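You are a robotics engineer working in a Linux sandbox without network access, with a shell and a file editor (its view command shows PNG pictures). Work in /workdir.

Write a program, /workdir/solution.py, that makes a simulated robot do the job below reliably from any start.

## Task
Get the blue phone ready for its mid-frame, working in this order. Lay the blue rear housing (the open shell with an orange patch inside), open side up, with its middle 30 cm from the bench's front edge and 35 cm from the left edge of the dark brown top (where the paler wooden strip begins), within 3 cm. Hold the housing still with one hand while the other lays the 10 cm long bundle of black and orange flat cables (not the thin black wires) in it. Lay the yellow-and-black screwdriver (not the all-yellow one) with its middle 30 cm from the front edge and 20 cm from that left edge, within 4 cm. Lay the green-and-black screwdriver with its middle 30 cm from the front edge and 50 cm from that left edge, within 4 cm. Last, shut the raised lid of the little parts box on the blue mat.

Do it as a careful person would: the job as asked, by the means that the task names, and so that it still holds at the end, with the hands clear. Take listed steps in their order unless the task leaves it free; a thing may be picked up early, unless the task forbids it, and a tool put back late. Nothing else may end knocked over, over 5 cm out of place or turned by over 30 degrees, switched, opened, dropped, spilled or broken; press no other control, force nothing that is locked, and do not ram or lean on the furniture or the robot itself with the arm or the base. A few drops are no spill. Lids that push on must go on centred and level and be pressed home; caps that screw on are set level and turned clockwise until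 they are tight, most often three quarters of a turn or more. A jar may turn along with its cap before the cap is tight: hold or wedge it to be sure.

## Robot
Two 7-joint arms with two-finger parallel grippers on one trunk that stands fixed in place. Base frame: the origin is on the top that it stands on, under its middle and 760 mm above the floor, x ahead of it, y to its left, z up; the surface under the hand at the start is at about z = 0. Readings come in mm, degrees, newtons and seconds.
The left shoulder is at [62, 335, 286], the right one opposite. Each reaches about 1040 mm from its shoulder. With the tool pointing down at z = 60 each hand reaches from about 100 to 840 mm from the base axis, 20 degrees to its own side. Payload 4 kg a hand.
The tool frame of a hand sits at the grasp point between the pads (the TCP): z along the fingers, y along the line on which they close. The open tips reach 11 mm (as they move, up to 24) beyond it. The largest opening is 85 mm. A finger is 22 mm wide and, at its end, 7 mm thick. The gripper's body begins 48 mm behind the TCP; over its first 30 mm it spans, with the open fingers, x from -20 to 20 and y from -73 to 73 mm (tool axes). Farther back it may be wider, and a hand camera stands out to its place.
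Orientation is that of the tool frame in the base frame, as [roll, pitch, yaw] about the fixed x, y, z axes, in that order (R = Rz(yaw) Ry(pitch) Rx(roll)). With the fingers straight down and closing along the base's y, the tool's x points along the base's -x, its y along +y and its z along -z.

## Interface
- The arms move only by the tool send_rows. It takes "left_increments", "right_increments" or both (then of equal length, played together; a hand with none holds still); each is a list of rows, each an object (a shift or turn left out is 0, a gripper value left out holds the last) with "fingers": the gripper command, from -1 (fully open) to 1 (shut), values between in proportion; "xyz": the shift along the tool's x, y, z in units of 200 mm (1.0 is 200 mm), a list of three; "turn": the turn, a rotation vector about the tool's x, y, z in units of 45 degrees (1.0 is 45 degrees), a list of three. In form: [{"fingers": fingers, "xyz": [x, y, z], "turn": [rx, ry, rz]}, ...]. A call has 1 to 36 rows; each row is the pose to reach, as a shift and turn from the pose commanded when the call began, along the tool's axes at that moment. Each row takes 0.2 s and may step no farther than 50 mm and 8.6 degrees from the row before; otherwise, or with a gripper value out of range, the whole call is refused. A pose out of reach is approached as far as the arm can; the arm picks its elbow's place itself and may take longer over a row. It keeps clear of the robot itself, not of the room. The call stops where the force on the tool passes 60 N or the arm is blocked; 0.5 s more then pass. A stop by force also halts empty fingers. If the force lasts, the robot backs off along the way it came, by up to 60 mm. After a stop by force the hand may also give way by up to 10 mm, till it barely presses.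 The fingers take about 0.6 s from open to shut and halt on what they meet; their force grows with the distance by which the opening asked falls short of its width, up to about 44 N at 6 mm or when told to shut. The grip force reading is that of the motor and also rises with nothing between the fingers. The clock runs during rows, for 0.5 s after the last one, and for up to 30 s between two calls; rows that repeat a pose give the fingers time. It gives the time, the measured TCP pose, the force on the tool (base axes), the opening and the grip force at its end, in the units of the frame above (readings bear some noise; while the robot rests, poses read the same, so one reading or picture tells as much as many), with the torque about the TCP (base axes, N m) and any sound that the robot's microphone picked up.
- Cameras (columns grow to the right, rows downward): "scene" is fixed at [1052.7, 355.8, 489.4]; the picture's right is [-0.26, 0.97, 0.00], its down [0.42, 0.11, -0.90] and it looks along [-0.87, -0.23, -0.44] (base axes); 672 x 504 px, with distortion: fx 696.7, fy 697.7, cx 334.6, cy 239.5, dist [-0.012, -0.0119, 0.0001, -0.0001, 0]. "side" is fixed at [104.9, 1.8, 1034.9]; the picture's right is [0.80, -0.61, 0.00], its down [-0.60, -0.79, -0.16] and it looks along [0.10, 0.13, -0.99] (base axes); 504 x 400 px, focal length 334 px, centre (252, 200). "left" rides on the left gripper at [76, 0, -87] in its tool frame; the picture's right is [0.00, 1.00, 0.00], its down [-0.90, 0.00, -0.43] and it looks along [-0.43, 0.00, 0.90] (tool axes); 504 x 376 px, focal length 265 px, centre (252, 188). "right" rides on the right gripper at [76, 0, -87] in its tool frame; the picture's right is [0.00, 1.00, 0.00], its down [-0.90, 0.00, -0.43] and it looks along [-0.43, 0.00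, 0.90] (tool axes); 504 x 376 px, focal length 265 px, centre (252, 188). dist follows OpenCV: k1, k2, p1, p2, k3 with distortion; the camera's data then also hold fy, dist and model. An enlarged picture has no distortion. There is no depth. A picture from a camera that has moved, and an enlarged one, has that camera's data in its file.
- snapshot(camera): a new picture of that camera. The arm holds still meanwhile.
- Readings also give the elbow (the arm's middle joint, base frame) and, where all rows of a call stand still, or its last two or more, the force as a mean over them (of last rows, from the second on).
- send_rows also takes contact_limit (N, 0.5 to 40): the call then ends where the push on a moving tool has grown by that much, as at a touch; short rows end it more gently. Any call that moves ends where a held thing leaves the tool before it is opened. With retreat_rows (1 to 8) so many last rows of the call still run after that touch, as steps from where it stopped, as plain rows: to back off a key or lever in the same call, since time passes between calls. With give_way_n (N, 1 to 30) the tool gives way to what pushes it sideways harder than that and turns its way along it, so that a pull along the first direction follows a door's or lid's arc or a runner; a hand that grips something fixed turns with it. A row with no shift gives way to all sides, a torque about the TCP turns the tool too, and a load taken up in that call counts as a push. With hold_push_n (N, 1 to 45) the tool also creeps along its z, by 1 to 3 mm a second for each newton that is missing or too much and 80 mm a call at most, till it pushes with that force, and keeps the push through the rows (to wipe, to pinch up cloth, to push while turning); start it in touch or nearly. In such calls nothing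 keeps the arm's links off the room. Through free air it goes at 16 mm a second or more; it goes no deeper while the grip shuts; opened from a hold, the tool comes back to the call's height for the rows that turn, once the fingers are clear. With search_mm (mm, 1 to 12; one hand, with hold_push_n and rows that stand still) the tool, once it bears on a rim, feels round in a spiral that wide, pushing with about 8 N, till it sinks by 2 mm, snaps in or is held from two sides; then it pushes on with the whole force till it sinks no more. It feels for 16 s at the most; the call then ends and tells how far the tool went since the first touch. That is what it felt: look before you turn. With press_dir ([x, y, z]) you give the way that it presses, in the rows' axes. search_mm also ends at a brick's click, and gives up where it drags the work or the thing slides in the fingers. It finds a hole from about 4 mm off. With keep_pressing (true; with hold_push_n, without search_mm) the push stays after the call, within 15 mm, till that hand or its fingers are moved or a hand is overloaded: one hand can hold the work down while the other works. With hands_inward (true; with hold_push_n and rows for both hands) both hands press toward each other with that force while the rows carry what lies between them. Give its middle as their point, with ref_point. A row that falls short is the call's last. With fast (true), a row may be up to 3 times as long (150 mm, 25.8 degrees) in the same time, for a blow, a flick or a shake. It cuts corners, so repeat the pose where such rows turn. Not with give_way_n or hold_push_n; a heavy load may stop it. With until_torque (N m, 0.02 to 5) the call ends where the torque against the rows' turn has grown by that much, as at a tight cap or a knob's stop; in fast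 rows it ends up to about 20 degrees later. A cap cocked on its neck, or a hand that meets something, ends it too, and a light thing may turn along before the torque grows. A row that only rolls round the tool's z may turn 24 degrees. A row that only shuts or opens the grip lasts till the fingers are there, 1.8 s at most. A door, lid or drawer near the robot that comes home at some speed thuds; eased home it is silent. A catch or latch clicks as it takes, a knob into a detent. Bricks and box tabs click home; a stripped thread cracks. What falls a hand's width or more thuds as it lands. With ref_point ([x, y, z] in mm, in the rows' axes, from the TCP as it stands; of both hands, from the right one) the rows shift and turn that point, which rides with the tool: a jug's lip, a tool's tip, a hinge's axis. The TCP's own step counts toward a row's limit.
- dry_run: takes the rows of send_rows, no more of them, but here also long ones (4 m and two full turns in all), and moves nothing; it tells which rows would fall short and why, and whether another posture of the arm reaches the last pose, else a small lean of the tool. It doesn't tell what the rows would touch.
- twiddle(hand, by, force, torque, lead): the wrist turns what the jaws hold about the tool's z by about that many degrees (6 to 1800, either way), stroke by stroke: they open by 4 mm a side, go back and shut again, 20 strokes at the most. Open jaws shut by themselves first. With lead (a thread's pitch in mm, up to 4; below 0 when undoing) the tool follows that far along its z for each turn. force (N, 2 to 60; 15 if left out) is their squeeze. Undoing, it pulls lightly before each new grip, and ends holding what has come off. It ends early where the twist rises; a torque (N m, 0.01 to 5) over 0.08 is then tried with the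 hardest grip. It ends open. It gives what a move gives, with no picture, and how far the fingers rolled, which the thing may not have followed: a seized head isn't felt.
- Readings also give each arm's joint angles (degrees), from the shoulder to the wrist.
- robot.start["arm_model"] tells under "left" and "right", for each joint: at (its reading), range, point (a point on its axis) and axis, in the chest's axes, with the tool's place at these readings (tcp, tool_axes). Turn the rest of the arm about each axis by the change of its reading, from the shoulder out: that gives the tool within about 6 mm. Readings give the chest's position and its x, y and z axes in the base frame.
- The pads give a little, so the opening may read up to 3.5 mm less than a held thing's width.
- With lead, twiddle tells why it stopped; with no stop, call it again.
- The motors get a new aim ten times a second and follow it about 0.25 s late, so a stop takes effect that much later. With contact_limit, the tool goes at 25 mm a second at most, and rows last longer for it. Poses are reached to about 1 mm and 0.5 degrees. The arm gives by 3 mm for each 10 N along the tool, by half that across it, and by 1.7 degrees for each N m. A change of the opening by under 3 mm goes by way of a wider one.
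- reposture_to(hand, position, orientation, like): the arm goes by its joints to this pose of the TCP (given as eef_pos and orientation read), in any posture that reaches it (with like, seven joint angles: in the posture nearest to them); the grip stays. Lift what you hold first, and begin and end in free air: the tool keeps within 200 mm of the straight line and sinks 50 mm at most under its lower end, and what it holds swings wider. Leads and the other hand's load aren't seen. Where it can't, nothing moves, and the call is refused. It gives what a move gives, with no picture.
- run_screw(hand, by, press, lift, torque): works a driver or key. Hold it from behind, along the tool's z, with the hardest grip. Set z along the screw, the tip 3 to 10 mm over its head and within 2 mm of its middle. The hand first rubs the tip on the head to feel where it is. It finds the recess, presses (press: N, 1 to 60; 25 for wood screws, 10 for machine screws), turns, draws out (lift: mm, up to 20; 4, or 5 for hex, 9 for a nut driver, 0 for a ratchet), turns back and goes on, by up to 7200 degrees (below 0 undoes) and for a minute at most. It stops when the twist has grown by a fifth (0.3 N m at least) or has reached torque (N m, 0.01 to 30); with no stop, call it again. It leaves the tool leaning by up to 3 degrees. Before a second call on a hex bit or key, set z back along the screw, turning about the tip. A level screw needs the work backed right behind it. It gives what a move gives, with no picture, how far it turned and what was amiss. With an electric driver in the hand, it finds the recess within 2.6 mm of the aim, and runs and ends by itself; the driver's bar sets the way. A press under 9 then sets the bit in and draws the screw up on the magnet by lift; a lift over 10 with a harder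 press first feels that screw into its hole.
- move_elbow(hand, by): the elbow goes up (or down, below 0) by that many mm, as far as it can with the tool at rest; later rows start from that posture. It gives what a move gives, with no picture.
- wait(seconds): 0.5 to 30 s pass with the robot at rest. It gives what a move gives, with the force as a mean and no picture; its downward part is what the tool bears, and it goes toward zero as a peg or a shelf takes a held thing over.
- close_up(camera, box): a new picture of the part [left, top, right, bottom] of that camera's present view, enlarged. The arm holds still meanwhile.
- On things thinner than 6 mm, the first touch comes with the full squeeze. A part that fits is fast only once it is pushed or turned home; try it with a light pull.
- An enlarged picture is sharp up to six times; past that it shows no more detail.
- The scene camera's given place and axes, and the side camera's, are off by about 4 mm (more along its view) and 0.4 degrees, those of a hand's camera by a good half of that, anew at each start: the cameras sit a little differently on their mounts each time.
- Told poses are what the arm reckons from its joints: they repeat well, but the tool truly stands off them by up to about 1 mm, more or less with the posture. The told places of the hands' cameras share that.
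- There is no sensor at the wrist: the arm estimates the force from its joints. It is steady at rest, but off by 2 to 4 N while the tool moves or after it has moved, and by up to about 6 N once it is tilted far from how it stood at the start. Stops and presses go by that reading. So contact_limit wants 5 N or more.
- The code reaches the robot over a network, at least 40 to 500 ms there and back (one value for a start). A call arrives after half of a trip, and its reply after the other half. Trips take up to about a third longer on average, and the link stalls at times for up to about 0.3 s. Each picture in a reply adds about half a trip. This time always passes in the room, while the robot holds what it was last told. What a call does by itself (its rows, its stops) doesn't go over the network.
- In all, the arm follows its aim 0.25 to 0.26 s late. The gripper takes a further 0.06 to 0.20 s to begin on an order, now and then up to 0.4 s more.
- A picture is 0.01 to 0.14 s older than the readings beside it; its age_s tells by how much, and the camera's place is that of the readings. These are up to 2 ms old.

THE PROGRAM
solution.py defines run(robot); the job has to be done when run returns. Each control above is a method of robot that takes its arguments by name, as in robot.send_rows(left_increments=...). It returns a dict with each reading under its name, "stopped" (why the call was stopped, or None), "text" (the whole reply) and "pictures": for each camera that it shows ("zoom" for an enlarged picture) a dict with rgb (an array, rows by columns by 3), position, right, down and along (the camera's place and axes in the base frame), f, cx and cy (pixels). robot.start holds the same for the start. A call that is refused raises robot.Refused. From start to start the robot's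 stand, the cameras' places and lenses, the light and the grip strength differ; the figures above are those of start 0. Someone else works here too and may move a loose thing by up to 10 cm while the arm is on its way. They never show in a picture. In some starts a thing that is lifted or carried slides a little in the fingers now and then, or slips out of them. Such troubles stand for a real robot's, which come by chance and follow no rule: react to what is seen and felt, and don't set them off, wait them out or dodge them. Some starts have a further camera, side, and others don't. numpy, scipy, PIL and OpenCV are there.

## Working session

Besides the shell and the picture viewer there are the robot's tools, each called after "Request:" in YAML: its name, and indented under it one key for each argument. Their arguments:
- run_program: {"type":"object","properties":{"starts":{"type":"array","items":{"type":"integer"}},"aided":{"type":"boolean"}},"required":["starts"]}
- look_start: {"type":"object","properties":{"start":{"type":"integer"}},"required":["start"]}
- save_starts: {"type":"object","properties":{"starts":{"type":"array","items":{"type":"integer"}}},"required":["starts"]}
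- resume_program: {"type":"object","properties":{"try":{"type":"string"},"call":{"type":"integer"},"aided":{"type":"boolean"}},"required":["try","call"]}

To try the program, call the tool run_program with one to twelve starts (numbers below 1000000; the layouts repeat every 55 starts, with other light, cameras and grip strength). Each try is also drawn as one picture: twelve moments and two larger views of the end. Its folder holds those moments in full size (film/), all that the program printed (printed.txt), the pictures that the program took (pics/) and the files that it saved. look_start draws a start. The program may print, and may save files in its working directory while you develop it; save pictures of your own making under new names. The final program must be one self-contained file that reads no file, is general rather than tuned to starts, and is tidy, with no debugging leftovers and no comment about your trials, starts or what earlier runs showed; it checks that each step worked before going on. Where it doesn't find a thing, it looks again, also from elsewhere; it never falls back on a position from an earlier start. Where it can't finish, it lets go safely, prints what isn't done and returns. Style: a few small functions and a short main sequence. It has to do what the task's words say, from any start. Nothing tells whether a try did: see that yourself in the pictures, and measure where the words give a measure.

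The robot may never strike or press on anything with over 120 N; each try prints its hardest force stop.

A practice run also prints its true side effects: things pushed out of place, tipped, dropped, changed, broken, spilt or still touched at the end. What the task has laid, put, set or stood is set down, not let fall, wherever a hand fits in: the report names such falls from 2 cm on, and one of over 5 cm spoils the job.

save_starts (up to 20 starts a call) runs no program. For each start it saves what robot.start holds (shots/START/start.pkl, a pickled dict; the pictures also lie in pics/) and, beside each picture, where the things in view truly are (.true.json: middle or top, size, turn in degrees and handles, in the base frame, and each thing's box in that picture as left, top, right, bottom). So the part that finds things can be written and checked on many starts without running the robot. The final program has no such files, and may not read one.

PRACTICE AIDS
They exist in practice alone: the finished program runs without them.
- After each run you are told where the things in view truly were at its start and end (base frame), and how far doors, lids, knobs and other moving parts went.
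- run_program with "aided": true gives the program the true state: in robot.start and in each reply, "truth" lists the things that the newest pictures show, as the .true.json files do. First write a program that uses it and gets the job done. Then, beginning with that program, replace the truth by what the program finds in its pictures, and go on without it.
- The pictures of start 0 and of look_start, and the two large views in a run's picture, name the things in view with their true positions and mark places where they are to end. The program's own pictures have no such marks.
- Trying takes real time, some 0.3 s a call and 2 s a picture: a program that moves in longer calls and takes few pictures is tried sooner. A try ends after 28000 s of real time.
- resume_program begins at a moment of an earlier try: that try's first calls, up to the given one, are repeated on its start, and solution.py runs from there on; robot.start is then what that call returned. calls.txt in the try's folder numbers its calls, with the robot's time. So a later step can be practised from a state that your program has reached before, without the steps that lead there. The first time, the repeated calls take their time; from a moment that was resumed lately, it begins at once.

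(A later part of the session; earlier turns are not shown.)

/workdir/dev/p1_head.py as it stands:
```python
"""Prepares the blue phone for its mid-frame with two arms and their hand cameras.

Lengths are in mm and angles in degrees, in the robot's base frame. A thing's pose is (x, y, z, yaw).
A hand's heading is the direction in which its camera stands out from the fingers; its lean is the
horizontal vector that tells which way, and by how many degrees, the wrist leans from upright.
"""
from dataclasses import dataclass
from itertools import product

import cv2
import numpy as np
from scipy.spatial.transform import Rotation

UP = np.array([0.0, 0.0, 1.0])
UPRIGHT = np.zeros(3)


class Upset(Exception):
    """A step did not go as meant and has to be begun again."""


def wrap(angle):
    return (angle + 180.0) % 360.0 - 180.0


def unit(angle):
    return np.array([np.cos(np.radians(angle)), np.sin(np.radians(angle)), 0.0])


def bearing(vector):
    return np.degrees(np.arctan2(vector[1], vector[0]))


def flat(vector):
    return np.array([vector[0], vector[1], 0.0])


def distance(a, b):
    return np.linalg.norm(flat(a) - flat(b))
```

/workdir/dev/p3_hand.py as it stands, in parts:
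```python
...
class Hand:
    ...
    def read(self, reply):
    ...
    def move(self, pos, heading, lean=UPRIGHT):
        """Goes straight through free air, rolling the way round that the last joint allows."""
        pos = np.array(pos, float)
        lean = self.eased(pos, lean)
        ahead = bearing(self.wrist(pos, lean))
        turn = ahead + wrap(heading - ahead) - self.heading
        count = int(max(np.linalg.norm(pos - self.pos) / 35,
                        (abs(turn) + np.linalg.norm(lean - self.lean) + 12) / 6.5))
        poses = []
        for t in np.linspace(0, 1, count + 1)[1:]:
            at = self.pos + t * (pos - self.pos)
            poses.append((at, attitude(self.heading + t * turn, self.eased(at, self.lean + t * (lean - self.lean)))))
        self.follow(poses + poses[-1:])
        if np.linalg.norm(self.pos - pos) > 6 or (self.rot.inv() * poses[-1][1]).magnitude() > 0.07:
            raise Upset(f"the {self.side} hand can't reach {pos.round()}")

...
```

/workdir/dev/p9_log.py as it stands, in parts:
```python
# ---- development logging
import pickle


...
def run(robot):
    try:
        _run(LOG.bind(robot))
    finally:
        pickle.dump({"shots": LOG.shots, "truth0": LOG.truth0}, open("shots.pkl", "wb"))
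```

Request:
run_program:
  starts: [0,1,2]
  aided: true

```text
start 0: the program crashed; ended at 40 s after 23 calls; force stops 0; side effects: none; picture: runs/006_start0/film.png
truly, at the start (base frame, mm): blue rear housing middle [326.0, 290.0, 10.0], turned 48.0 degrees; repair bench top [194.0, -182.0, 0.0], turned -90.0 degrees; flex cable bundle middle [518.0, 222.0, 12.0], turned 93.0 degrees; yellow precision screwdriver middle [371.0, 165.0, 10.0], turned -156.0 degrees; green precision screwdriver middle [375.0, 121.0, 10.0], turned -6.0 degrees; left mat lid middle [569.0, 85.0, 29.0], turned to 142.0 degrees (shut 0.0, open 142.0); alcohol spray bottle trigger middle [510.0, -214.0, 180.0], turned to -0.0 degrees (shut 0.0, open 20.0); earpiece speaker middle [516.0, 468.0, 33.0], turned -19.0 degrees; small shield can middle [499.0, 473.0, 28.0], turned -78.0 degrees; earpiece speaker middle [515.0, 470.0, 29.0], turned -29.0 degrees; rusty vibration motor middle [496.0, 484.0, 30.0], turned -163.0 degrees; syringe cap middle [478.0, 400.0, 12.0], turned -90.0 degrees; small shield can middle [489.0, 496.0, 28.0], turned -48.0 degrees; burnt flux tin middle [509.0, 379.0, 12.0], turned -90.0 degrees; small shield can middle [501.0, 499.0, 28.0], turned -24.0 degrees; solder wire spool middle [525.0, 430.0, 14.0], turned -138.0 degrees
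truly, at the end (base frame, mm): blue rear housing middle [326.0, 290.0, 10.0], turned 48.0 degrees; repair bench top [194.0, -182.0, 0.0], turned -90.0 degrees; flex cable bundle middle [518.0, 222.0, 12.0], turned 93.0 degrees; yellow precision screwdriver middle [371.0, 165.0, 10.0], turned -156.0 degrees; green precision screwdriver middle [375.0, 121.0, 10.0], turned -6.0 degrees; left mat lid middle [569.0, 85.0, 29.0], turned to 142.0 degrees (shut 0.0, open 142.0); black and silver mid-frame middle [399.0, 269.0, 5.0], turned -26.0 degrees; black SIM tray middle [361.0, 180.0, 3.0], turned 118.0 degrees; yellow tester screwdriver middle [308.0, 171.0, 9.0], turned 40.0 degrees; olive circuit board middle [353.0, 375.0, 4.0], turned 18.0 degrees; volume key middle [417.0, 208.0, 3.0], turned 86.0 degrees; short blue charging board middle [424.0, 326.0, 4.0], turned 121.0 degrees; green antenna board middle [435.0, 313.0, 3.0], turned 6.0 degrees; dark blue circuit board middle [321.0, 414.0, 4.0], turned 49.0 degrees; grey SIM reader board middle [438.0, 338.0, 5.0], turned -39.0 degrees; blue repair mat middle [399.0, 174.0, 5.0], turned -90.0 degrees
truly, parts that move: left mat lid turns from 0 (shut) to 142 (open) degrees: 142 at the start, 142 to 142 on the way, 142 at the end; alcohol spray bottle trigger turns from 0 (shut) to 20 (open) degrees: -0 at the start, -0 to -0 on the way, -0 at the end; right mat lid turns from 0 (shut) to 142 (open) degrees: -0 at the start, -0 to -0 on the way, -0 at the end; middle mat lid turns from 0 (shut) to 142 (open) degrees: -0 at the start, -0 to -0 on the way, -0 at the end
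, -1, 0, 109, 0, 72, -3]
13 26s L [299.9, 470.0, 270.4] [180, 10, 10] F [0, 2, 0] w 85.0 q [-4, 5, 26, 109, 1, 75, 19]
14 snapshot left
15 29s R [149.9, -138.9, 330.2] [180, 25, 0] F [1, -1, -2] w 84.7 q [36, -1, -5, 108, -16, 92, -39]
16 snapshot right
17 32s L [380.2, 529.8, 299.8] [-180, 0, 30] F [0, -1, -2] w 85.0 q [-8, 11, 30, 97, -5, 74, 8]
18 35s R [430.1, 199.9, 229.0] [-180, 0, 0] F [-1, -3, -2] w 84.7 q [55, 52, 1, 39, -1, 89, -54]
19 snapshot right
20 38s R [304.8, 266.2, 110.4] [180, 0, 48] F [0, -2, 0] w 84.7 q [64, 56, -8, 53, 7, 71, -23]
21 snapshot right
22 40s R [305.0, 266.2, 110.2] [180, 0, 48] F [0, -2, 0] w 84.7 q [64, 56, -8, 53, 7, 71, -23]
Traceback (most recent call last):
  File "solution.py", line 487, in run
    _run(LOG.bind(robot))
    ~~~~^^^^^^^^^^^^^^^^^
  File "solution.py", line 422, in run
    step(choice)
    ~~~~^^^^^^^^
  File "solution.py", line 414, in <lambda>
    steps = [("housing", lambda choice: lay_housing(right, place(300, 350), choice)),
                                        ~~~~~~~~~~~^^^^^^^^^^^^^^^^^^^^^^^^^^^^^^^^
  File "solution.py", line 339, in lay_housing
    lay(right, HOUSING, goal, HOUSING_YAW, choice)
    ~~~^^^^^^^^^^^^^^^^^^^^^^^^^^^^^^^^^^^^^^^^^^^
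  File "solution.py", line 315, in lay
    put(hand, goal, heading, pick(hand, thing, choice), roll)
                             ~~~~^^^^^^^^^^^^^^^^^^^^^
  File "solution.py", line 288, in pick
    spot, along, pitch = line_up(hand, thing, choice)
                         ~~~~~~~^^^^^^^^^^^^^^^^^^^^^
  File "solution.py", line 251, in line_up
    hand.move(spot + height * UP, heading, pitch * unit(heading))
    ~~~~~~~~~^^^^^^^^^^^^^^^^^^^^^^^^^^^^^^^^^^^^^^^^^^^^^^^^^^^^
  File "solution.py", line 170, in move
    self.follow(poses + poses[-1:])
    ~~~~~~~~~~~^^^^^^^^^^^^^^^^^^^^
  File "solution.py", line 150, in follow
    reply = self.robot.send_rows(**{self.side + "_increments": rows}, **options)
  File "solution.py", line 461, in call
    out = getattr(self.robot, name)(**kw)
Refused: row 1 steps farther than a row can; nothing moved

start 1: the program crashed; ended at 36 s after 22 calls; force stops 0; side effects: none; picture: runs/006_start1/film.png
truly, at the start (base frame, mm): blue rear housing middle [426.0, 240.0, 10.0], turned 48.0 degrees; repair bench top [294.0, -233.0, 0.0], turned -90.0 degrees; flex cable bundle middle [618.0, 172.0, 12.0], turned 93.0 degrees; yellow precision screwdriver middle [471.0, 115.0, 10.0], turned -156.0 degrees; green precision screwdriver middle [475.0, 71.0, 10.0], turned -6.0 degrees; left mat lid middle [669.0, 35.0, 29.0], turned to 142.0 degrees (shut 0.0, open 142.0); flux syringe middle [529.0, 341.0, 12.0], turned -88.0 degrees; teal main board middle [462.0, 390.0, 12.0], turned 0.0 degrees; brown wick carton middle [535.0, 387.0, 7.0], turned 14.0 degrees; small shield can middle [599.0, 423.0, 28.0], turned -78.0 degrees; earpiece speaker middle [617.0, 418.0, 33.0], turned -19.0 degrees; syringe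 cap middle [578.0, 350.0, 12.0], turned -90.0 degrees; grey toothbrush middle [548.0, 371.0, 5.0], turned 18.0 degrees; rusty vibration motor middle [596.0, 434.0, 30.0], turned -163.0 degrees; small shield can middle [589.0, 446.0, 28.0], turned -48.0 degrees; copper-shielded board middle [457.0, 368.0, 6.0], turned 10.0 degrees
truly, at the end (base frame, mm): blue rear housing middle [426.0, 240.0, 10.0], turned 48.0 degrees; repair bench top [294.0, -233.0, 0.0], turned -90.0 degrees; flex cable bundle middle [618.0, 172.0, 12.0], turned 93.0 degrees; yellow precision screwdriver middle [471.0, 115.0, 10.0], turned -156.0 degrees; green precision screwdriver middle [475.0, 71.0, 10.0], turned -6.0 degrees; left mat lid middle [669.0, 35.0, 29.0], turned to 142.0 degrees (shut 0.0, open 142.0); black and silver mid-frame middle [500.0, 219.0, 5.0], turned -26.0 degrees; black SIM tray middle [461.0, 130.0, 3.0], turned 118.0 degrees; yellow tester screwdriver middle [408.0, 121.0, 9.0], turned 40.0 degrees; olive circuit board middle [454.0, 325.0, 4.0], turned 18.0 degrees; volume key middle [517.0, 158.0, 3.0], turned 86.0 degrees; short blue charging board middle [524.0, 276.0, 4.0], turned 121.0 degrees; green antenna board middle [535.0, 262.0, 3.0], turned 6.0 degrees; dark blue circuit board middle [421.0, 364.0, 4.0], turned 49.0 degrees; grey SIM reader board middle [538.0, 288.0, 5.0], turned -39.0 degrees; blue repair mat middle [499.0, 123.0, 5.0], turned -90.0 degrees
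truly, parts that move: left mat lid turns from 0 (shut) to 142 (open) degrees: 142 at the start, 142 to 142 on the way, 142 at the end; alcohol spray bottle trigger turns from 0 (shut) to 20 (open) degrees: -0 at the start, -0 to -0 on the way, -0 at the end
, 109, 0, 72, -3]
12 24s L [299.9, 469.9, 270.3] [180, 10, 10] F [-2, 0, 0] w 84.7 q [-11, 5, 18, 109, 1, 75, 19]
13 snapshot left
14 27s R [149.8, -140.6, 330.7] [180, 25, 0] F [0, 1, 0] w 84.7 q [23, -1, -18, 108, -16, 92, -38]
15 snapshot right
16 29s L [379.6, 530.2, 299.4] [-180, 0, 30] F [-1, 0, 2] w 84.7 q [-14, 10, 22, 97, -4, 73, 7]
17 32s R [431.6, 198.8, 229.1] [180, 0, 0] F [-1, 1, -1] w 84.7 q [51, 53, -13, 39, 10, 89, -59]
18 snapshot right
19 35s R [404.5, 216.1, 110.3] [-180, 0, 48] F [-1, 0, 1] w 84.7 q [50, 58, -21, 52, 18, 73, -19]
20 snapshot right
21 36s R [404.5, 216.1, 110.6] [-180, 0, 48] F [-2, 0, 1] w 84.7 q [50, 58, -21, 52, 18, 73, -19]
Traceback (most recent call last):
  File "solution.py", line 487, in run
    _run(LOG.bind(robot))
    ~~~~^^^^^^^^^^^^^^^^^
  File "solution.py", line 422, in run
    step(choice)
    ~~~~^^^^^^^^
  File "solution.py", line 414, in <lambda>
    steps = [("housing", lambda choice: lay_housing(right, place(300, 350), choice)),
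                                        ~~~~~~~~~~~^^^^^^^^^^^^^^^^^^^^^^^^^^^^^^^^
  File "solution.py", line 339, in lay_housing
    lay(right, HOUSING, goal, HOUSING_YAW, choice)
    ~~~^^^^^^^^^^^^^^^^^^^^^^^^^^^^^^^^^^^^^^^^^^^
  File "solution.py", line 315, in lay
    put(hand, goal, heading, pick(hand, thing, choice), roll)
                             ~~~~^^^^^^^^^^^^^^^^^^^^^
  File "solution.py", line 288, in pick
    spot, along, pitch = line_up(hand, thing, choice)
                         ~~~~~~~^^^^^^^^^^^^^^^^^^^^^
  File "solution.py", line 251, in line_up
    hand.move(spot + height * UP, heading, pitch * unit(heading))
    ~~~~~~~~~^^^^^^^^^^^^^^^^^^^^^^^^^^^^^^^^^^^^^^^^^^^^^^^^^^^^
  File "solution.py", line 170, in move
    self.follow(poses + poses[-1:])
    ~~~~~~~~~~~^^^^^^^^^^^^^^^^^^^^
  File "solution.py", line 150, in follow
    reply = self.robot.send_rows(**{self.side + "_increments": rows}, **options)
  File "solution.py", line 461, in call
    out = getattr(self.robot, name)(**kw)
Refused: row 1 steps farther than a row can; nothing moved

start 2: the program crashed; ended at 36 s after 21 calls; force stops 0; side effects: none; picture: runs/006_start2/film.png
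truly, at the start (base frame, mm): blue rear housing middle [376.0, 240.0, 10.0], turned 48.0 degrees; repair bench top [244.0, -233.0, 0.0], turned -90.0 degrees; flex cable bundle middle [568.0, 172.0, 12.0], turned 93.0 degrees; yellow precision screwdriver middle [421.0, 115.0, 10.0], turned -156.0 degrees; green precision screwdriver middle [425.0, 71.0, 10.0], turned -6.0 degrees; left mat lid middle [619.0, 35.0, 29.0], turned to 142.0 degrees (shut 0.0, open 142.0); alcohol spray bottle trigger middle [560.0, -264.0, 180.0], turned to -0.0 degrees (shut 0.0, open 20.0); small shield can middle [539.0, 446.0, 28.0], turned -48.0 degrees; small shield can middle [551.0, 449.0, 28.0], turned -24.0 degrees; rusty vibration motor middle [546.0, 434.0, 30.0], turned -163.0 degrees; earpiece speaker middle [567.0, 418.0, 33.0], turned -19.0 degrees; small shield can middle [549.0, 423.0, 28.0], turned -78.0 degrees; earpiece speaker middle [565.0, 420.0, 29.0], turned -29.0 degrees; beige rag middle [448.0, -76.0, 10.0], its own corners [[363.0, -41.0, 3.0], [399.0, -153.0, 2.0], [524.0, -105.0, 6.0], [502.0, -3.0, 8.0]], 73% lying open; round speaker magnet middle [552.0, 435.0, 14.0], turned -88.0 degrees; dark grey phone middle [420.0, -16.0, 9.0], turned 13.0 degrees
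truly, at the end (base frame, mm): blue rear housing middle [376.0, 240.0, 10.0], turned 48.0 degrees; repair bench top [244.0, -233.0, 0.0], turned -90.0 degrees; flex cable bundle middle [568.0, 172.0, 12.0], turned 93.0 degrees; yellow precision screwdriver middle [421.0, 115.0, 10.0], turned -156.0 degrees; green precision screwdriver middle [425.0, 71.0, 10.0], turned -6.0 degrees; left mat lid middle [619.0, 35.0, 29.0], turned to 142.0 degrees (shut 0.0, open 142.0); black and silver mid-frame middle [450.0, 219.0, 5.0], turned -26.0 degrees; black SIM tray middle [411.0, 130.0, 3.0], turned 118.0 degrees; yellow tester screwdriver middle [358.0, 121.0, 9.0], turned 40.0 degrees; olive circuit board middle [404.0, 325.0, 4.0], turned 18.0 degrees; volume key middle [467.0, 158.0, 3.0], turned 86.0 degrees; short blue charging board middle [474.0, 276.0, 4.0], turned 121.0 degrees; green antenna board middle [485.0, 263.0, 3.0], turned 6.0 degrees; dark blue circuit board middle [371.0, 364.0, 4.0], turned 49.0 degrees; grey SIM reader board middle [488.0, 288.0, 5.0], turned -39.0 degrees; blue repair mat middle [449.0, 123.0, 5.0], turned -90.0 degrees
truly, parts that move: left mat lid turns from 0 (shut) to 142 (open) degrees: 142 at the start, 142 to 142 on the way, 142 at the end; alcohol spray bottle trigger turns from 0 (shut) to 20 (open) degrees: -0 at the start, -0 to -0 on the way, -0 at the end
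, 109, 0, 72, -3]
11 23s L [299.8, 470.1, 270.7] [-180, 10, 10] F [1, 1, 1] w 84.8 q [-12, 5, 17, 109, 2, 75, 18]
12 snapshot left
13 26s R [149.4, -139.8, 329.9] [180, 25, 0] F [0, 2, -2] w 85.1 q [31, -1, -10, 109, -16, 92, -38]
14 snapshot right
15 28s L [380.6, 530.8, 299.0] [-180, 0, 30] F [0, -1, 2] w 84.8 q [-15, 11, 21, 97, -4, 74, 7]
16 32s R [430.9, 199.7, 229.9] [180, 0, 0] F [0, 0, -1] w 85.1 q [54, 52, -4, 38, 3, 90, -56]
17 snapshot right
18 34s R [354.1, 216.1, 110.2] [-180, 0, 48] F [-2, 0, -1] w 85.1 q [56, 53, -14, 61, 12, 67, -20]
19 snapshot right
20 36s R [354.6, 216.2, 110.3] [-180, 0, 48] F [-1, 1, -1] w 85.1 q [56, 53, -14, 61, 12, 67, -20]
Traceback (most recent call last):
  File "solution.py", line 487, in run
    _run(LOG.bind(robot))
    ~~~~^^^^^^^^^^^^^^^^^
  File "solution.py", line 422, in run
    step(choice)
    ~~~~^^^^^^^^
  File "solution.py", line 414, in <lambda>
    steps = [("housing", lambda choice: lay_housing(right, place(300, 350), choice)),
                                        ~~~~~~~~~~~^^^^^^^^^^^^^^^^^^^^^^^^^^^^^^^^
  File "solution.py", line 339, in lay_housing
    lay(right, HOUSING, goal, HOUSING_YAW, choice)
    ~~~^^^^^^^^^^^^^^^^^^^^^^^^^^^^^^^^^^^^^^^^^^^
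  File "solution.py", line 315, in lay
    put(hand, goal, heading, pick(hand, thing, choice), roll)
                             ~~~~^^^^^^^^^^^^^^^^^^^^^
  File "solution.py", line 288, in pick
    spot, along, pitch = line_up(hand, thing, choice)
                         ~~~~~~~^^^^^^^^^^^^^^^^^^^^^
  File "solution.py", line 251, in line_up
    hand.move(spot + height * UP, heading, pitch * unit(heading))
    ~~~~~~~~~^^^^^^^^^^^^^^^^^^^^^^^^^^^^^^^^^^^^^^^^^^^^^^^^^^^^
  File "solution.py", line 170, in move
    self.follow(poses + poses[-1:])
    ~~~~~~~~~~~^^^^^^^^^^^^^^^^^^^^
  File "solution.py", line 150, in follow
    reply = self.robot.send_rows(**{self.side + "_increments": rows}, **options)
  File "solution.py", line 461, in call
    out = getattr(self.robot, name)(**kw)
Refused: row 1 steps farther than a row can; nothing moved
```

```bash
cd /workdir; python3 - <<'E'
import re
p='dev/p3_hand.py'; s=open(p).read()
s=s.replace("""        count = int(max(np.linalg.norm(pos - self.pos) / 35,
                        (abs(turn) + np.linalg.norm(lean - self.lean) + 12) / 6.5))""","""        count = 1 + int(max(np.linalg.norm(pos - self.pos) / 30, (abs(turn) + np.linalg.norm(lean - self.lean)) / 5))""")
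open(p,'w').write(s)
p='dev/p9_log.py'; s=open(p).read()
s=s.replace("import pickle\n","""import builtins, pickle
_log = []


def print(*a):
    _log.append(" ".join(str(x) for x in a))
    if not isinstance(a[0], int) and not str(a[0]).startswith("   "):
        builtins.print(*a)
""")
s=s.replace("""    finally:
""","""    finally:
        open("log.txt", "w").write("\\n".join(_log) + "\\n")
""")
open(p,'w').write(s)
E
cat dev/p1_head.py dev/p2_aided.py dev/p3_hand.py dev/p4_job.py dev/p9_log.py > solution.py; python3 -c "import solution"
```

```text
(no output)
```

Request:
run_program:
  starts: [0,1]
  aided: true

```text
start 0: the program ran to its end; ended at 266 s after 138 calls; force stops 0; side effects: none; picture: runs/007_start0/film.png
truly, at the start (base frame, mm): blue rear housing middle [326.0, 290.0, 10.0], turned 48.0 degrees; repair bench top [194.0, -182.0, 0.0], turned -90.0 degrees; flex cable bundle middle [518.0, 222.0, 12.0], turned 93.0 degrees; yellow precision screwdriver middle [371.0, 165.0, 10.0], turned -156.0 degrees; green precision screwdriver middle [375.0, 121.0, 10.0], turned -6.0 degrees; left mat lid middle [569.0, 85.0, 29.0], turned to 142.0 degrees (shut 0.0, open 142.0); alcohol spray bottle trigger middle [510.0, -214.0, 180.0], turned to -0.0 degrees (shut 0.0, open 20.0); earpiece speaker middle [516.0, 468.0, 33.0], turned -19.0 degrees; small shield can middle [499.0, 473.0, 28.0], turned -78.0 degrees; earpiece speaker middle [515.0, 470.0, 29.0], turned -29.0 degrees; rusty vibration motor middle [496.0, 484.0, 30.0], turned -163.0 degrees; syringe cap middle [478.0, 400.0, 12.0], turned -90.0 degrees; small shield can middle [489.0, 496.0, 28.0], turned -48.0 degrees; burnt flux tin middle [509.0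, 379.0, 12.0], turned -90.0 degrees; small shield can middle [501.0, 499.0, 28.0], turned -24.0 degrees; solder wire spool middle [525.0, 430.0, 14.0], turned -138.0 degrees
truly, at the end (base frame, mm): blue rear housing middle [140.0, 110.0, 4.0], turned -15.0 degrees; repair bench top [194.0, -182.0, 0.0], turned -90.0 degrees; flex cable bundle middle [129.0, 116.0, 8.0], turned -17.0 degrees; yellow precision screwdriver middle [139.0, 266.0, 8.0], turned -179.0 degrees; green precision screwdriver middle [140.0, -39.0, 8.0], turned 0.0 degrees; left mat lid middle [519.0, 85.0, 12.0], turned to -0.0 degrees (shut 0.0, open 142.0); alcohol spray bottle trigger middle [510.0, -214.0, 180.0], turned to -0.0 degrees (shut 0.0, open 20.0); black wallet middle [222.0, 605.0, 122.0], turned -86.0 degrees; opened black phone middle [368.0, 607.0, 26.0], turned 9.0 degrees; long tweezers middle [274.0, 732.0, 116.0], turned -94.0 degrees; pink and blue toothbrush middle [365.0, 508.0, 13.0], turned 3.0 degrees; small shield can middle [489.0, 496.0, 28.0], turned -48.0 degrees; yellow basket middle [252.0, 657.0, 65.0], turned -92.0 degrees; small shield can middle [501.0, 499.0, 28.0], turned -24.0 degrees; magnifying glass middle [371.0, 479.0, 6.0], turned 177.0 degrees; rusty vibration motor middle [496.0, 484.0, 30.0], turned -163.0 degrees
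truly, parts that move: left mat lid turns from 0 (shut) to 142 (open) degrees: 142 at the start, -0 to 142 on the way, -0 at the end; alcohol spray bottle trigger turns from 0 (shut) to 20 (open) degrees: -0 at the start, -0 to -0 on the way, -0 at the end; right mat lid turns from 0 (shut) to 142 (open) degrees: -0 at the start, -0 to -0 on the way, -0 at the end; middle mat lid turns from 0 (shut) to 142 (open) degrees: -0 at the start, -0 to -0 on the way, -0 at the end

start 1: the program ran to its end; ended at 249 s after 140 calls; force stops 0; side effects: none; picture: runs/007_start1/film.png
truly, at the start (base frame, mm): blue rear housing middle [426.0, 240.0, 10.0], turned 48.0 degrees; repair bench top [294.0, -233.0, 0.0], turned -90.0 degrees; flex cable bundle middle [618.0, 172.0, 12.0], turned 93.0 degrees; yellow precision screwdriver middle [471.0, 115.0, 10.0], turned -156.0 degrees; green precision screwdriver middle [475.0, 71.0, 10.0], turned -6.0 degrees; left mat lid middle [669.0, 35.0, 29.0], turned to 142.0 degrees (shut 0.0, open 142.0); flux syringe middle [529.0, 341.0, 12.0], turned -88.0 degrees; teal main board middle [462.0, 390.0, 12.0], turned 0.0 degrees; brown wick carton middle [535.0, 387.0, 7.0], turned 14.0 degrees; small shield can middle [599.0, 423.0, 28.0], turned -78.0 degrees; earpiece speaker middle [617.0, 418.0, 33.0], turned -19.0 degrees; syringe cap middle [578.0, 350.0, 12.0], turned -90.0 degrees; grey toothbrush middle [548.0, 371.0, 5.0], turned 18.0 degrees; rusty vibration motor middle [596.0, 434.0, 30.0], turned -163.0 degrees; small shield can middle [589.0, 446.0, 28.0], turned -48.0 degrees; copper-shielded board middle [457.0, 368.0, 6.0], turned 10.0 degrees
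truly, at the end (base frame, mm): blue rear housing middle [240.0, 58.0, 4.0], turned -16.0 degrees; repair bench top [294.0, -233.0, 0.0], turned -90.0 degrees; flex cable bundle middle [231.0, 62.0, 8.0], turned -19.0 degrees; yellow precision screwdriver middle [240.0, 213.0, 8.0], turned -180.0 degrees; green precision screwdriver middle [240.0, -91.0, 8.0], turned 1.0 degrees; left mat lid middle [619.0, 35.0, 12.0], turned to -0.0 degrees (shut 0.0, open 142.0); black wallet middle [322.0, 555.0, 122.0], turned -86.0 degrees; dark rubber block middle [353.0, 602.0, 119.0], turned -89.0 degrees; long tweezers middle [374.0, 682.0, 116.0], turned -94.0 degrees; glue carton middle [356.0, 555.0, 67.0], turned -88.0 degrees; swab carton middle [359.0, 597.0, 67.0], turned -95.0 degrees; yellow basket middle [352.0, 607.0, 65.0], turned -92.0 degrees; amber tape roll middle [328.0, 556.0, 48.0], turned -90.0 degrees; opened black phone middle [468.0, 557.0, 26.0], turned 8.0 degrees; pink and blue toothbrush middle [465.0, 458.0, 13.0], turned 3.0 degrees; black phone chassis middle [469.0, 658.0, 33.0], turned 7.0 degrees
truly, parts that move: left mat lid turns from 0 (shut) to 142 (open) degrees: 142 at the start, -0 to 142 on the way, -0 at the end; alcohol spray bottle trigger turns from 0 (shut) to 20 (open) degrees: -0 at the start, -0 to -0 on the way, -0 at the end; middle mat lid turns from 0 (shut) to 142 (open) degrees: -0 at the start, -0 to -0 on the way, -0 at the end
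```

```bash
cd /workdir; ls runs/007_start0; sed -n '22,175p' runs/007_start0/log.txt | cut -c1-140 | sed 's/, /,/g' | grep -v snapshot | sed -n '1,200p'
```

```text
calls.txt
film
film.png
log.txt
pics
printed.txt
shots.pkl
solution.py
17 35s L [379.7,530.0,300.0] [-180,0,30] F [0,0,0] w 85.0 q [-8,10,30,97,-5,73,8]
18 39s R [430.1,200.2,230.8] [180,0,0] F [0,-4,0] w 85.0 q [55,52,0,38,0,90,-55]
20 42s R [304.9,267.1,111.2] [-180,0,48] F [0,-2,-1] w 85.0 q [64,56,-9,53,8,71,-24]
22 44s R [304.7,267.0,110.7] [-180,0,48] F [0,-2,-2] w 85.0 q [64,56,-9,53,8,71,-24]
23 46s R [304.7,266.4,42.1] [-180,0,48] F [0,-2,-1] w 85.0 q [64,61,-8,57,8,63,-24]
25 47s R [305.1,265.3,34.2] [-180,0,48] F [-1,-1,2] w 85.0 q [64,61,-8,57,8,62,-24]
26 52s R [304.3,266.5,12.5] [180,0,48] F [1,-1,1] w 85.0 q [64,63,-8,58,8,60,-24] touch
27 52s R [304.6,266.4,17.4] [-180,0,48] F [-1,-1,-1] w 85.0 q [64,62,-8,58,8,60,-24]
28 54s R [304.5,266.3,17.4] [-180,0,48] F [-1,0,0] w 75.2 q [64,62,-8,58,8,60,-24]
29 56s R [304.3,266.8,53.0] [-180,0,48] F [-1,-1,-1] w 75.2 q [64,60,-8,57,8,64,-24]
30 59s R [109.7,117.6,52.8] [180,0,-15] F [0,-1,-1] w 75.2 q [89,39,8,105,-8,37,-91]
31 61s R [109.0,117.8,32.1] [180,0,-15] F [0,-1,-1] w 75.2 q [89,41,8,105,-9,34,-91]
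32 64s R [108.8,119.2,14.9] [180,0,-15] F [0,-1,1] w 75.2 q [89,43,7,106,-9,32,-91] touch
33 66s R [108.8,118.7,14.8] [180,0,-15] F [0,-1,-1] w 85.0 q [89,43,7,106,-9,32,-91]
34 68s R [108.8,118.5,110.3] [-180,0,-15] F [0,0,-2] w 85.0 q [90,33,10,102,-7,46,-92]
35 70s R [109.0,118.7,109.9] [180,0,-15] F [0,-1,-2] w 85.0 q [90,33,10,102,-7,46,-92]
36 71s R [169.4,90.4,150.4] [-180,0,0] F [1,-2,-2] w 85.0 q [79,27,6,103,-4,50,-72]
      truth blue rear housing [140.0,110.0,4.0] -16.0 0
38 76s R [263.8,14.9,178.8] [-163,-2,83] F [-1,0,-1] w 85.0 q [33,28,-21,101,-7,60,35]
39 80s R [333.3,-41.7,199.7] [-168,-28,142] F [0,0,-1] w 85.0 q [8,38,-37,89,-3,76,104]
40 84s L [429.4,199.3,229.6] [180,0,0] F [0,1,0] w 85.0 q [24,16,6,103,-2,61,-17]
42 88s L [511.4,222.0,110.3] [180,0,-87] F [-2,0,0] w 85.0 q [6,35,-12,99,9,48,65]
44 90s L [511.3,221.9,110.4] [180,0,-87] F [-2,0,0] w 44.8 q [6,35,-12,99,9,47,65]
45 92s L [510.5,222.0,53.7] [180,0,-87] F [1,1,0] w 44.8 q [6,40,-11,102,11,39,64]
47 93s L [511.4,221.6,45.4] [180,0,-87] F [1,0,1] w 44.8 q [6,41,-11,102,11,38,64]
48 97s L [511.5,221.5,29.6] [-180,0,-87] F [-1,0,1] w 44.4 q [6,43,-10,102,12,35,63] touch
49 98s L [511.2,221.7,32.0] [-180,0,-87] F [-1,1,-3] w 44.8 q [6,43,-10,102,12,36,63]
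50 100s L [511.2,221.8,32.0] [-180,0,-87] F [0,1,-2] w 26.9 q [6,43,-10,102,12,36,63]
51 101s L [510.8,221.1,68.7] [-180,0,-87] F [0,0,-2] w 26.9 q [6,39,-12,101,11,41,64]
52 103s R [207.2,91.2,89.8] [180,-45,164] F [0,-1,-1] w 85.0 q [20,59,-45,93,-5,56,114]
      truth flex cable bundle [517.0,221.0,48.0] 92.0 10
54 105s R [207.4,89.9,44.9] [180,-45,164] F [1,-1,0] w 85.0 q [20,64,-43,93,-3,52,116]
56 106s R [207.6,90.7,36.9] [180,-45,164] F [0,-2,-1] w 85.0 q [20,65,-43,93,-2,52,116]
57 110s R [206.8,90.7,15.1] [-180,-45,164] F [2,-1,0] w 85.0 q [21,67,-41,92,-3,50,118] touch
58 111s R [208.1,90.9,18.1] [180,-45,164] F [-1,-2,-1] w 85.0 q [21,67,-42,92,-3,50,118]
59 113s R [207.9,90.9,19.0] [180,-45,164] F [0,-2,-1] w 74.9 q [21,67,-42,92,-3,50,118]
60 116s L [317.1,257.4,68.4] [180,0,-126] F [0,0,0] w 26.9 q [-2,25,-22,137,24,22,85]
61 119s L [158.0,208.9,68.3] [164,-10,-175] F [0,0,-1] w 26.9 q [24,31,-37,139,27,38,92]
62 122s L [132.9,119.6,67.7] [176,-3,164] F [0,2,0] w 26.9 q [41,28,-38,140,37,28,84]
63 123s L [132.1,119.3,41.3] [175,-3,164] F [-1,1,0] w 26.9 q [48,32,-30,141,44,22,78]
64 126s L [132.5,119.2,29.4] [175,-3,164] F [1,0,1] w 26.9 q [51,34,-26,142,48,19,75] touch
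65 128s L [132.5,119.2,29.4] [175,-3,164] F [1,-1,0] w 44.1 q [51,34,-26,142,48,19,74]
66 129s L [131.7,119.4,109.8] [176,-3,164] F [-1,-1,-2] w 44.1 q [31,22,-50,136,26,38,94]
67 132s L [158.6,208.8,201.1] [180,0,-156] F [0,0,-1] w 44.1 q [1,-17,-36,138,-12,56,127]
      truth flex cable bundle [129.0,116.0,8.0] -17.0 3
69 137s L [275.4,377.2,252.4] [180,0,-58] F [0,-1,-2] w 44.1 q [-32,-8,-16,124,-3,64,75]
70 142s L [380.1,529.7,301.3] [-180,0,30] F [-1,-1,0] w 44.1 q [-40,11,-10,96,2,74,0]
71 143s R [208.0,90.8,19.0] [180,-45,164] F [0,-2,0] w 85.0 q [21,67,-42,92,-3,50,118]
72 145s R [208.4,90.3,110.4] [180,-45,164] F [2,0,-2] w 85.0 q [19,57,-46,93,-5,58,113]
73 146s R [208.3,90.3,109.8] [180,-45,164] F [2,0,-2] w 85.0 q [19,57,-46,92,-5,58,113]
74 151s R [189.5,90.5,129.2] [-157,-5,85] F [2,0,-1] w 85.0 q [46,36,-17,100,-17,52,37]
75 156s R [172.4,90.2,148.2] [-179,2,8] F [2,-1,-1] w 85.0 q [83,28,13,103,-10,51,-56]
76 157s R [169.7,90.0,150.5] [-180,0,0] F [2,-2,0] w 85.0 q [86,27,16,103,-10,51,-66]
78 160s R [429.8,199.6,229.8] [-180,0,0] F [1,0,0] w 85.0 q [60,52,17,39,-13,90,-49]
80 162s R [383.3,171.9,109.9] [180,0,24] F [1,-1,0] w 85.0 q [63,49,12,69,-10,63,-27]
82 165s R [383.5,171.8,109.7] [180,0,24] F [0,-1,0] w 37.4 q [63,49,12,69,-10,63,-27]
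83 166s R [383.5,170.2,54.1] [-180,0,24] F [0,-1,0] w 37.4 q [62,53,11,72,-11,57,-26]
85 167s R [384.0,171.0,45.9] [-180,0,24] F [0,-2,1] w 37.4 q [62,54,11,72,-11,56,-26]
86 172s R [384.3,171.3,25.3] [-180,0,24] F [0,-1,1] w 37.4 q [62,56,11,72,-11,54,-25] touch
87 172s R [383.8,170.3,29.4] [-180,0,24] F [0,-2,-2] w 37.4 q [62,55,11,72,-11,54,-26]
88 174s R [383.8,170.5,29.2] [-180,0,24] F [0,-2,-1] w 16.4 q [62,55,11,72,-11,54,-26]
89 176s R [383.3,170.1,65.8] [-180,0,24] F [0,-1,-3] w 16.4 q [62,52,11,71,-11,58,-26]
90 178s R [153.9,259.8,65.8] [-170,0,0] F [1,-1,-1] w 16.4 q [89,47,15,85,-20,41,-65]
91 180s R [155.3,259.2,41.0] [-170,0,0] F [0,-1,0] w 16.4 q [88,49,14,86,-20,38,-64]
92 183s R [153.3,260.6,27.0] [-170,0,0] F [1,-1,1] w 16.4 q [88,50,14,86,-21,36,-64] touch
93 185s R [153.5,260.7,27.0] [-170,0,0] F [0,-1,0] w 38.5 q [88,50,14,86,-21,36,-64]
94 186s R [153.3,260.5,109.9] [-170,0,0] F [1,-2,-2] w 38.5 q [89,43,16,83,-18,46,-66]
95 188s R [153.3,260.7,110.1] [-170,0,0] F [1,-1,-1] w 85.0 q [89,43,16,82,-18,47,-67]
96 190s R [169.9,240.1,150.1] [-180,0,0] F [1,0,-1] w 85.0 q [88,45,19,70,-14,67,-69]
      truth yellow precision screwdriver [139.0,266.0,8.0] -179.0 1
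98 193s R [430.9,200.1,230.1] [180,0,0] F [0,0,-1] w 85.0 q [60,53,18,38,-14,91,-49]
100 196s R [360.5,123.0,109.9] [180,0,-6] F [0,-2,-1] w 85.0 q [67,43,19,82,-15,57,-50]
102 198s R [360.8,123.0,109.7] [180,0,-6] F [0,-2,0] w 37.4 q [67,43,19,82,-15,57,-50]
103 199s R [361.1,122.5,53.6] [-180,0,-6] F [1,-1,1] w 37.4 q [66,48,17,85,-17,49,-49]
105 200s R [360.8,123.0,45.7] [-180,0,-6] F [1,-1,0] w 37.4 q [66,48,17,86,-17,48,-49]
106 204s R [361.2,122.4,25.9] [-180,0,-6] F [0,0,3] w 37.4 q [66,50,16,86,-18,46,-49] touch
107 205s R [361.2,122.7,29.6] [-180,0,-6] F [0,0,-2] w 37.4 q [66,50,17,86,-18,46,-49]
108 207s R [361.3,122.8,29.6] [-180,0,-6] F [0,-1,-1] w 16.4 q [66,50,17,86,-18,46,-49]
109 209s R [361.1,123.0,65.9] [-180,0,-6] F [0,-1,-2] w 16.4 q [66,46,18,85,-16,51,-50]
110 212s R [126.4,-41.4,66.4] [-180,0,0] F [1,-1,-1] w 16.4 q [88,25,15,133,-16,23,-60]
111 213s R [126.5,-40.7,40.9] [180,0,0] F [-1,-1,0] w 16.4 q [85,30,11,134,-18,18,-58]
112 216s R [126.1,-39.6,28.1] [180,0,0] F [0,-2,-1] w 16.4 q [84,32,9,134,-20,15,-57] touch
113 218s R [126.1,-39.6,28.1] [180,0,0] F [1,-2,-1] w 38.5 q [84,32,9,134,-20,15,-57]
114 219s R [126.3,-39.7,110.6] [-180,0,0] F [-1,-1,-1] w 38.5 q [92,18,19,130,-11,33,-65]
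115 221s R [126.3,-39.5,110.2] [-180,0,0] F [0,-2,-1] w 85.0 q [92,18,19,130,-11,33,-65]
116 223s R [169.9,-59.8,149.8] [-180,0,0] F [-1,0,-1] w 85.0 q [86,12,22,128,-7,41,-60]
      truth green precision screwdriver [140.0,-39.0,8.0] 0.0 1
118 226s R [301.1,-169.3,300.1] [180,0,30] F [0,0,0] w 85.0 q [68,-2,33,110,2,72,-5]
119 229s L [431.9,199.9,229.9] [-180,0,0] F [0,1,0] w 44.1 q [-3,19,-29,101,10,62,-30]
121 231s L [570.8,200.3,229.9] [180,0,0] F [-2,1,-1] w 44.1 q [0,35,-25,75,14,73,-25]
123 233s L [546.7,85.1,139.8] [-180,0,0] F [-1,1,0] w 44.1 q [14,43,-24,79,18,62,-40]
125 236s L [546.6,85.2,139.8] [-180,0,0] F [0,0,0] w 0.0 q [14,43,-24,79,18,62,-40]
126 237s L [620.7,84.6,108.2] [-180,0,0] F [-2,2,-1] w 0.0 q [14,53,-22,64,19,67,-35]
127 240s L [619.4,85.4,59.4] [-180,0,0] F [0,0,1] w 0.0 q [14,56,-20,66,20,61,-36]
128 245s L [541.8,85.3,78.3] [-180,0,0] F [2,1,0] w 0.0 q [14,47,-22,84,20,53,-42]
129 248s L [513.6,84.7,46.2] [-180,0,0] F [1,1,0] w 0.0 q [16,47,-21,90,21,46,-46]
130 252s L [514.4,84.3,36.6] [-180,0,0] F [-1,1,0] w 0.0 q [16,48,-20,91,22,45,-46] heard: thud touch
      truth left mat lid [519.0,85.0,12.0] -0.0 None
132 256s L [514.2,84.3,36.5] [-180,0,0] F [-1,1,1] w 0.0 q [16,48,-20,91,21,45,-46] touch
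134 258s L [514.2,84.8,110.4] [-180,0,0] F [-1,-2,-1] w 0.0 q [15,42,-22,88,18,54,-43]
135 260s L [513.9,84.8,109.6] [-180,0,0] F [-1,-1,0] w 85.0 q [15,42,-22,88,18,54,-43]
136 261s L [547.4,84.8,140.0] [180,0,0] F [-1,0,0] w 85.0 q [14,43,-22,78,17,62,-39]
138 266s L [380.2,530.2,300.8] [-180,0,30] F [-1,0,0] w 85.0 q [-39,11,-9,96,2,73,0]
```

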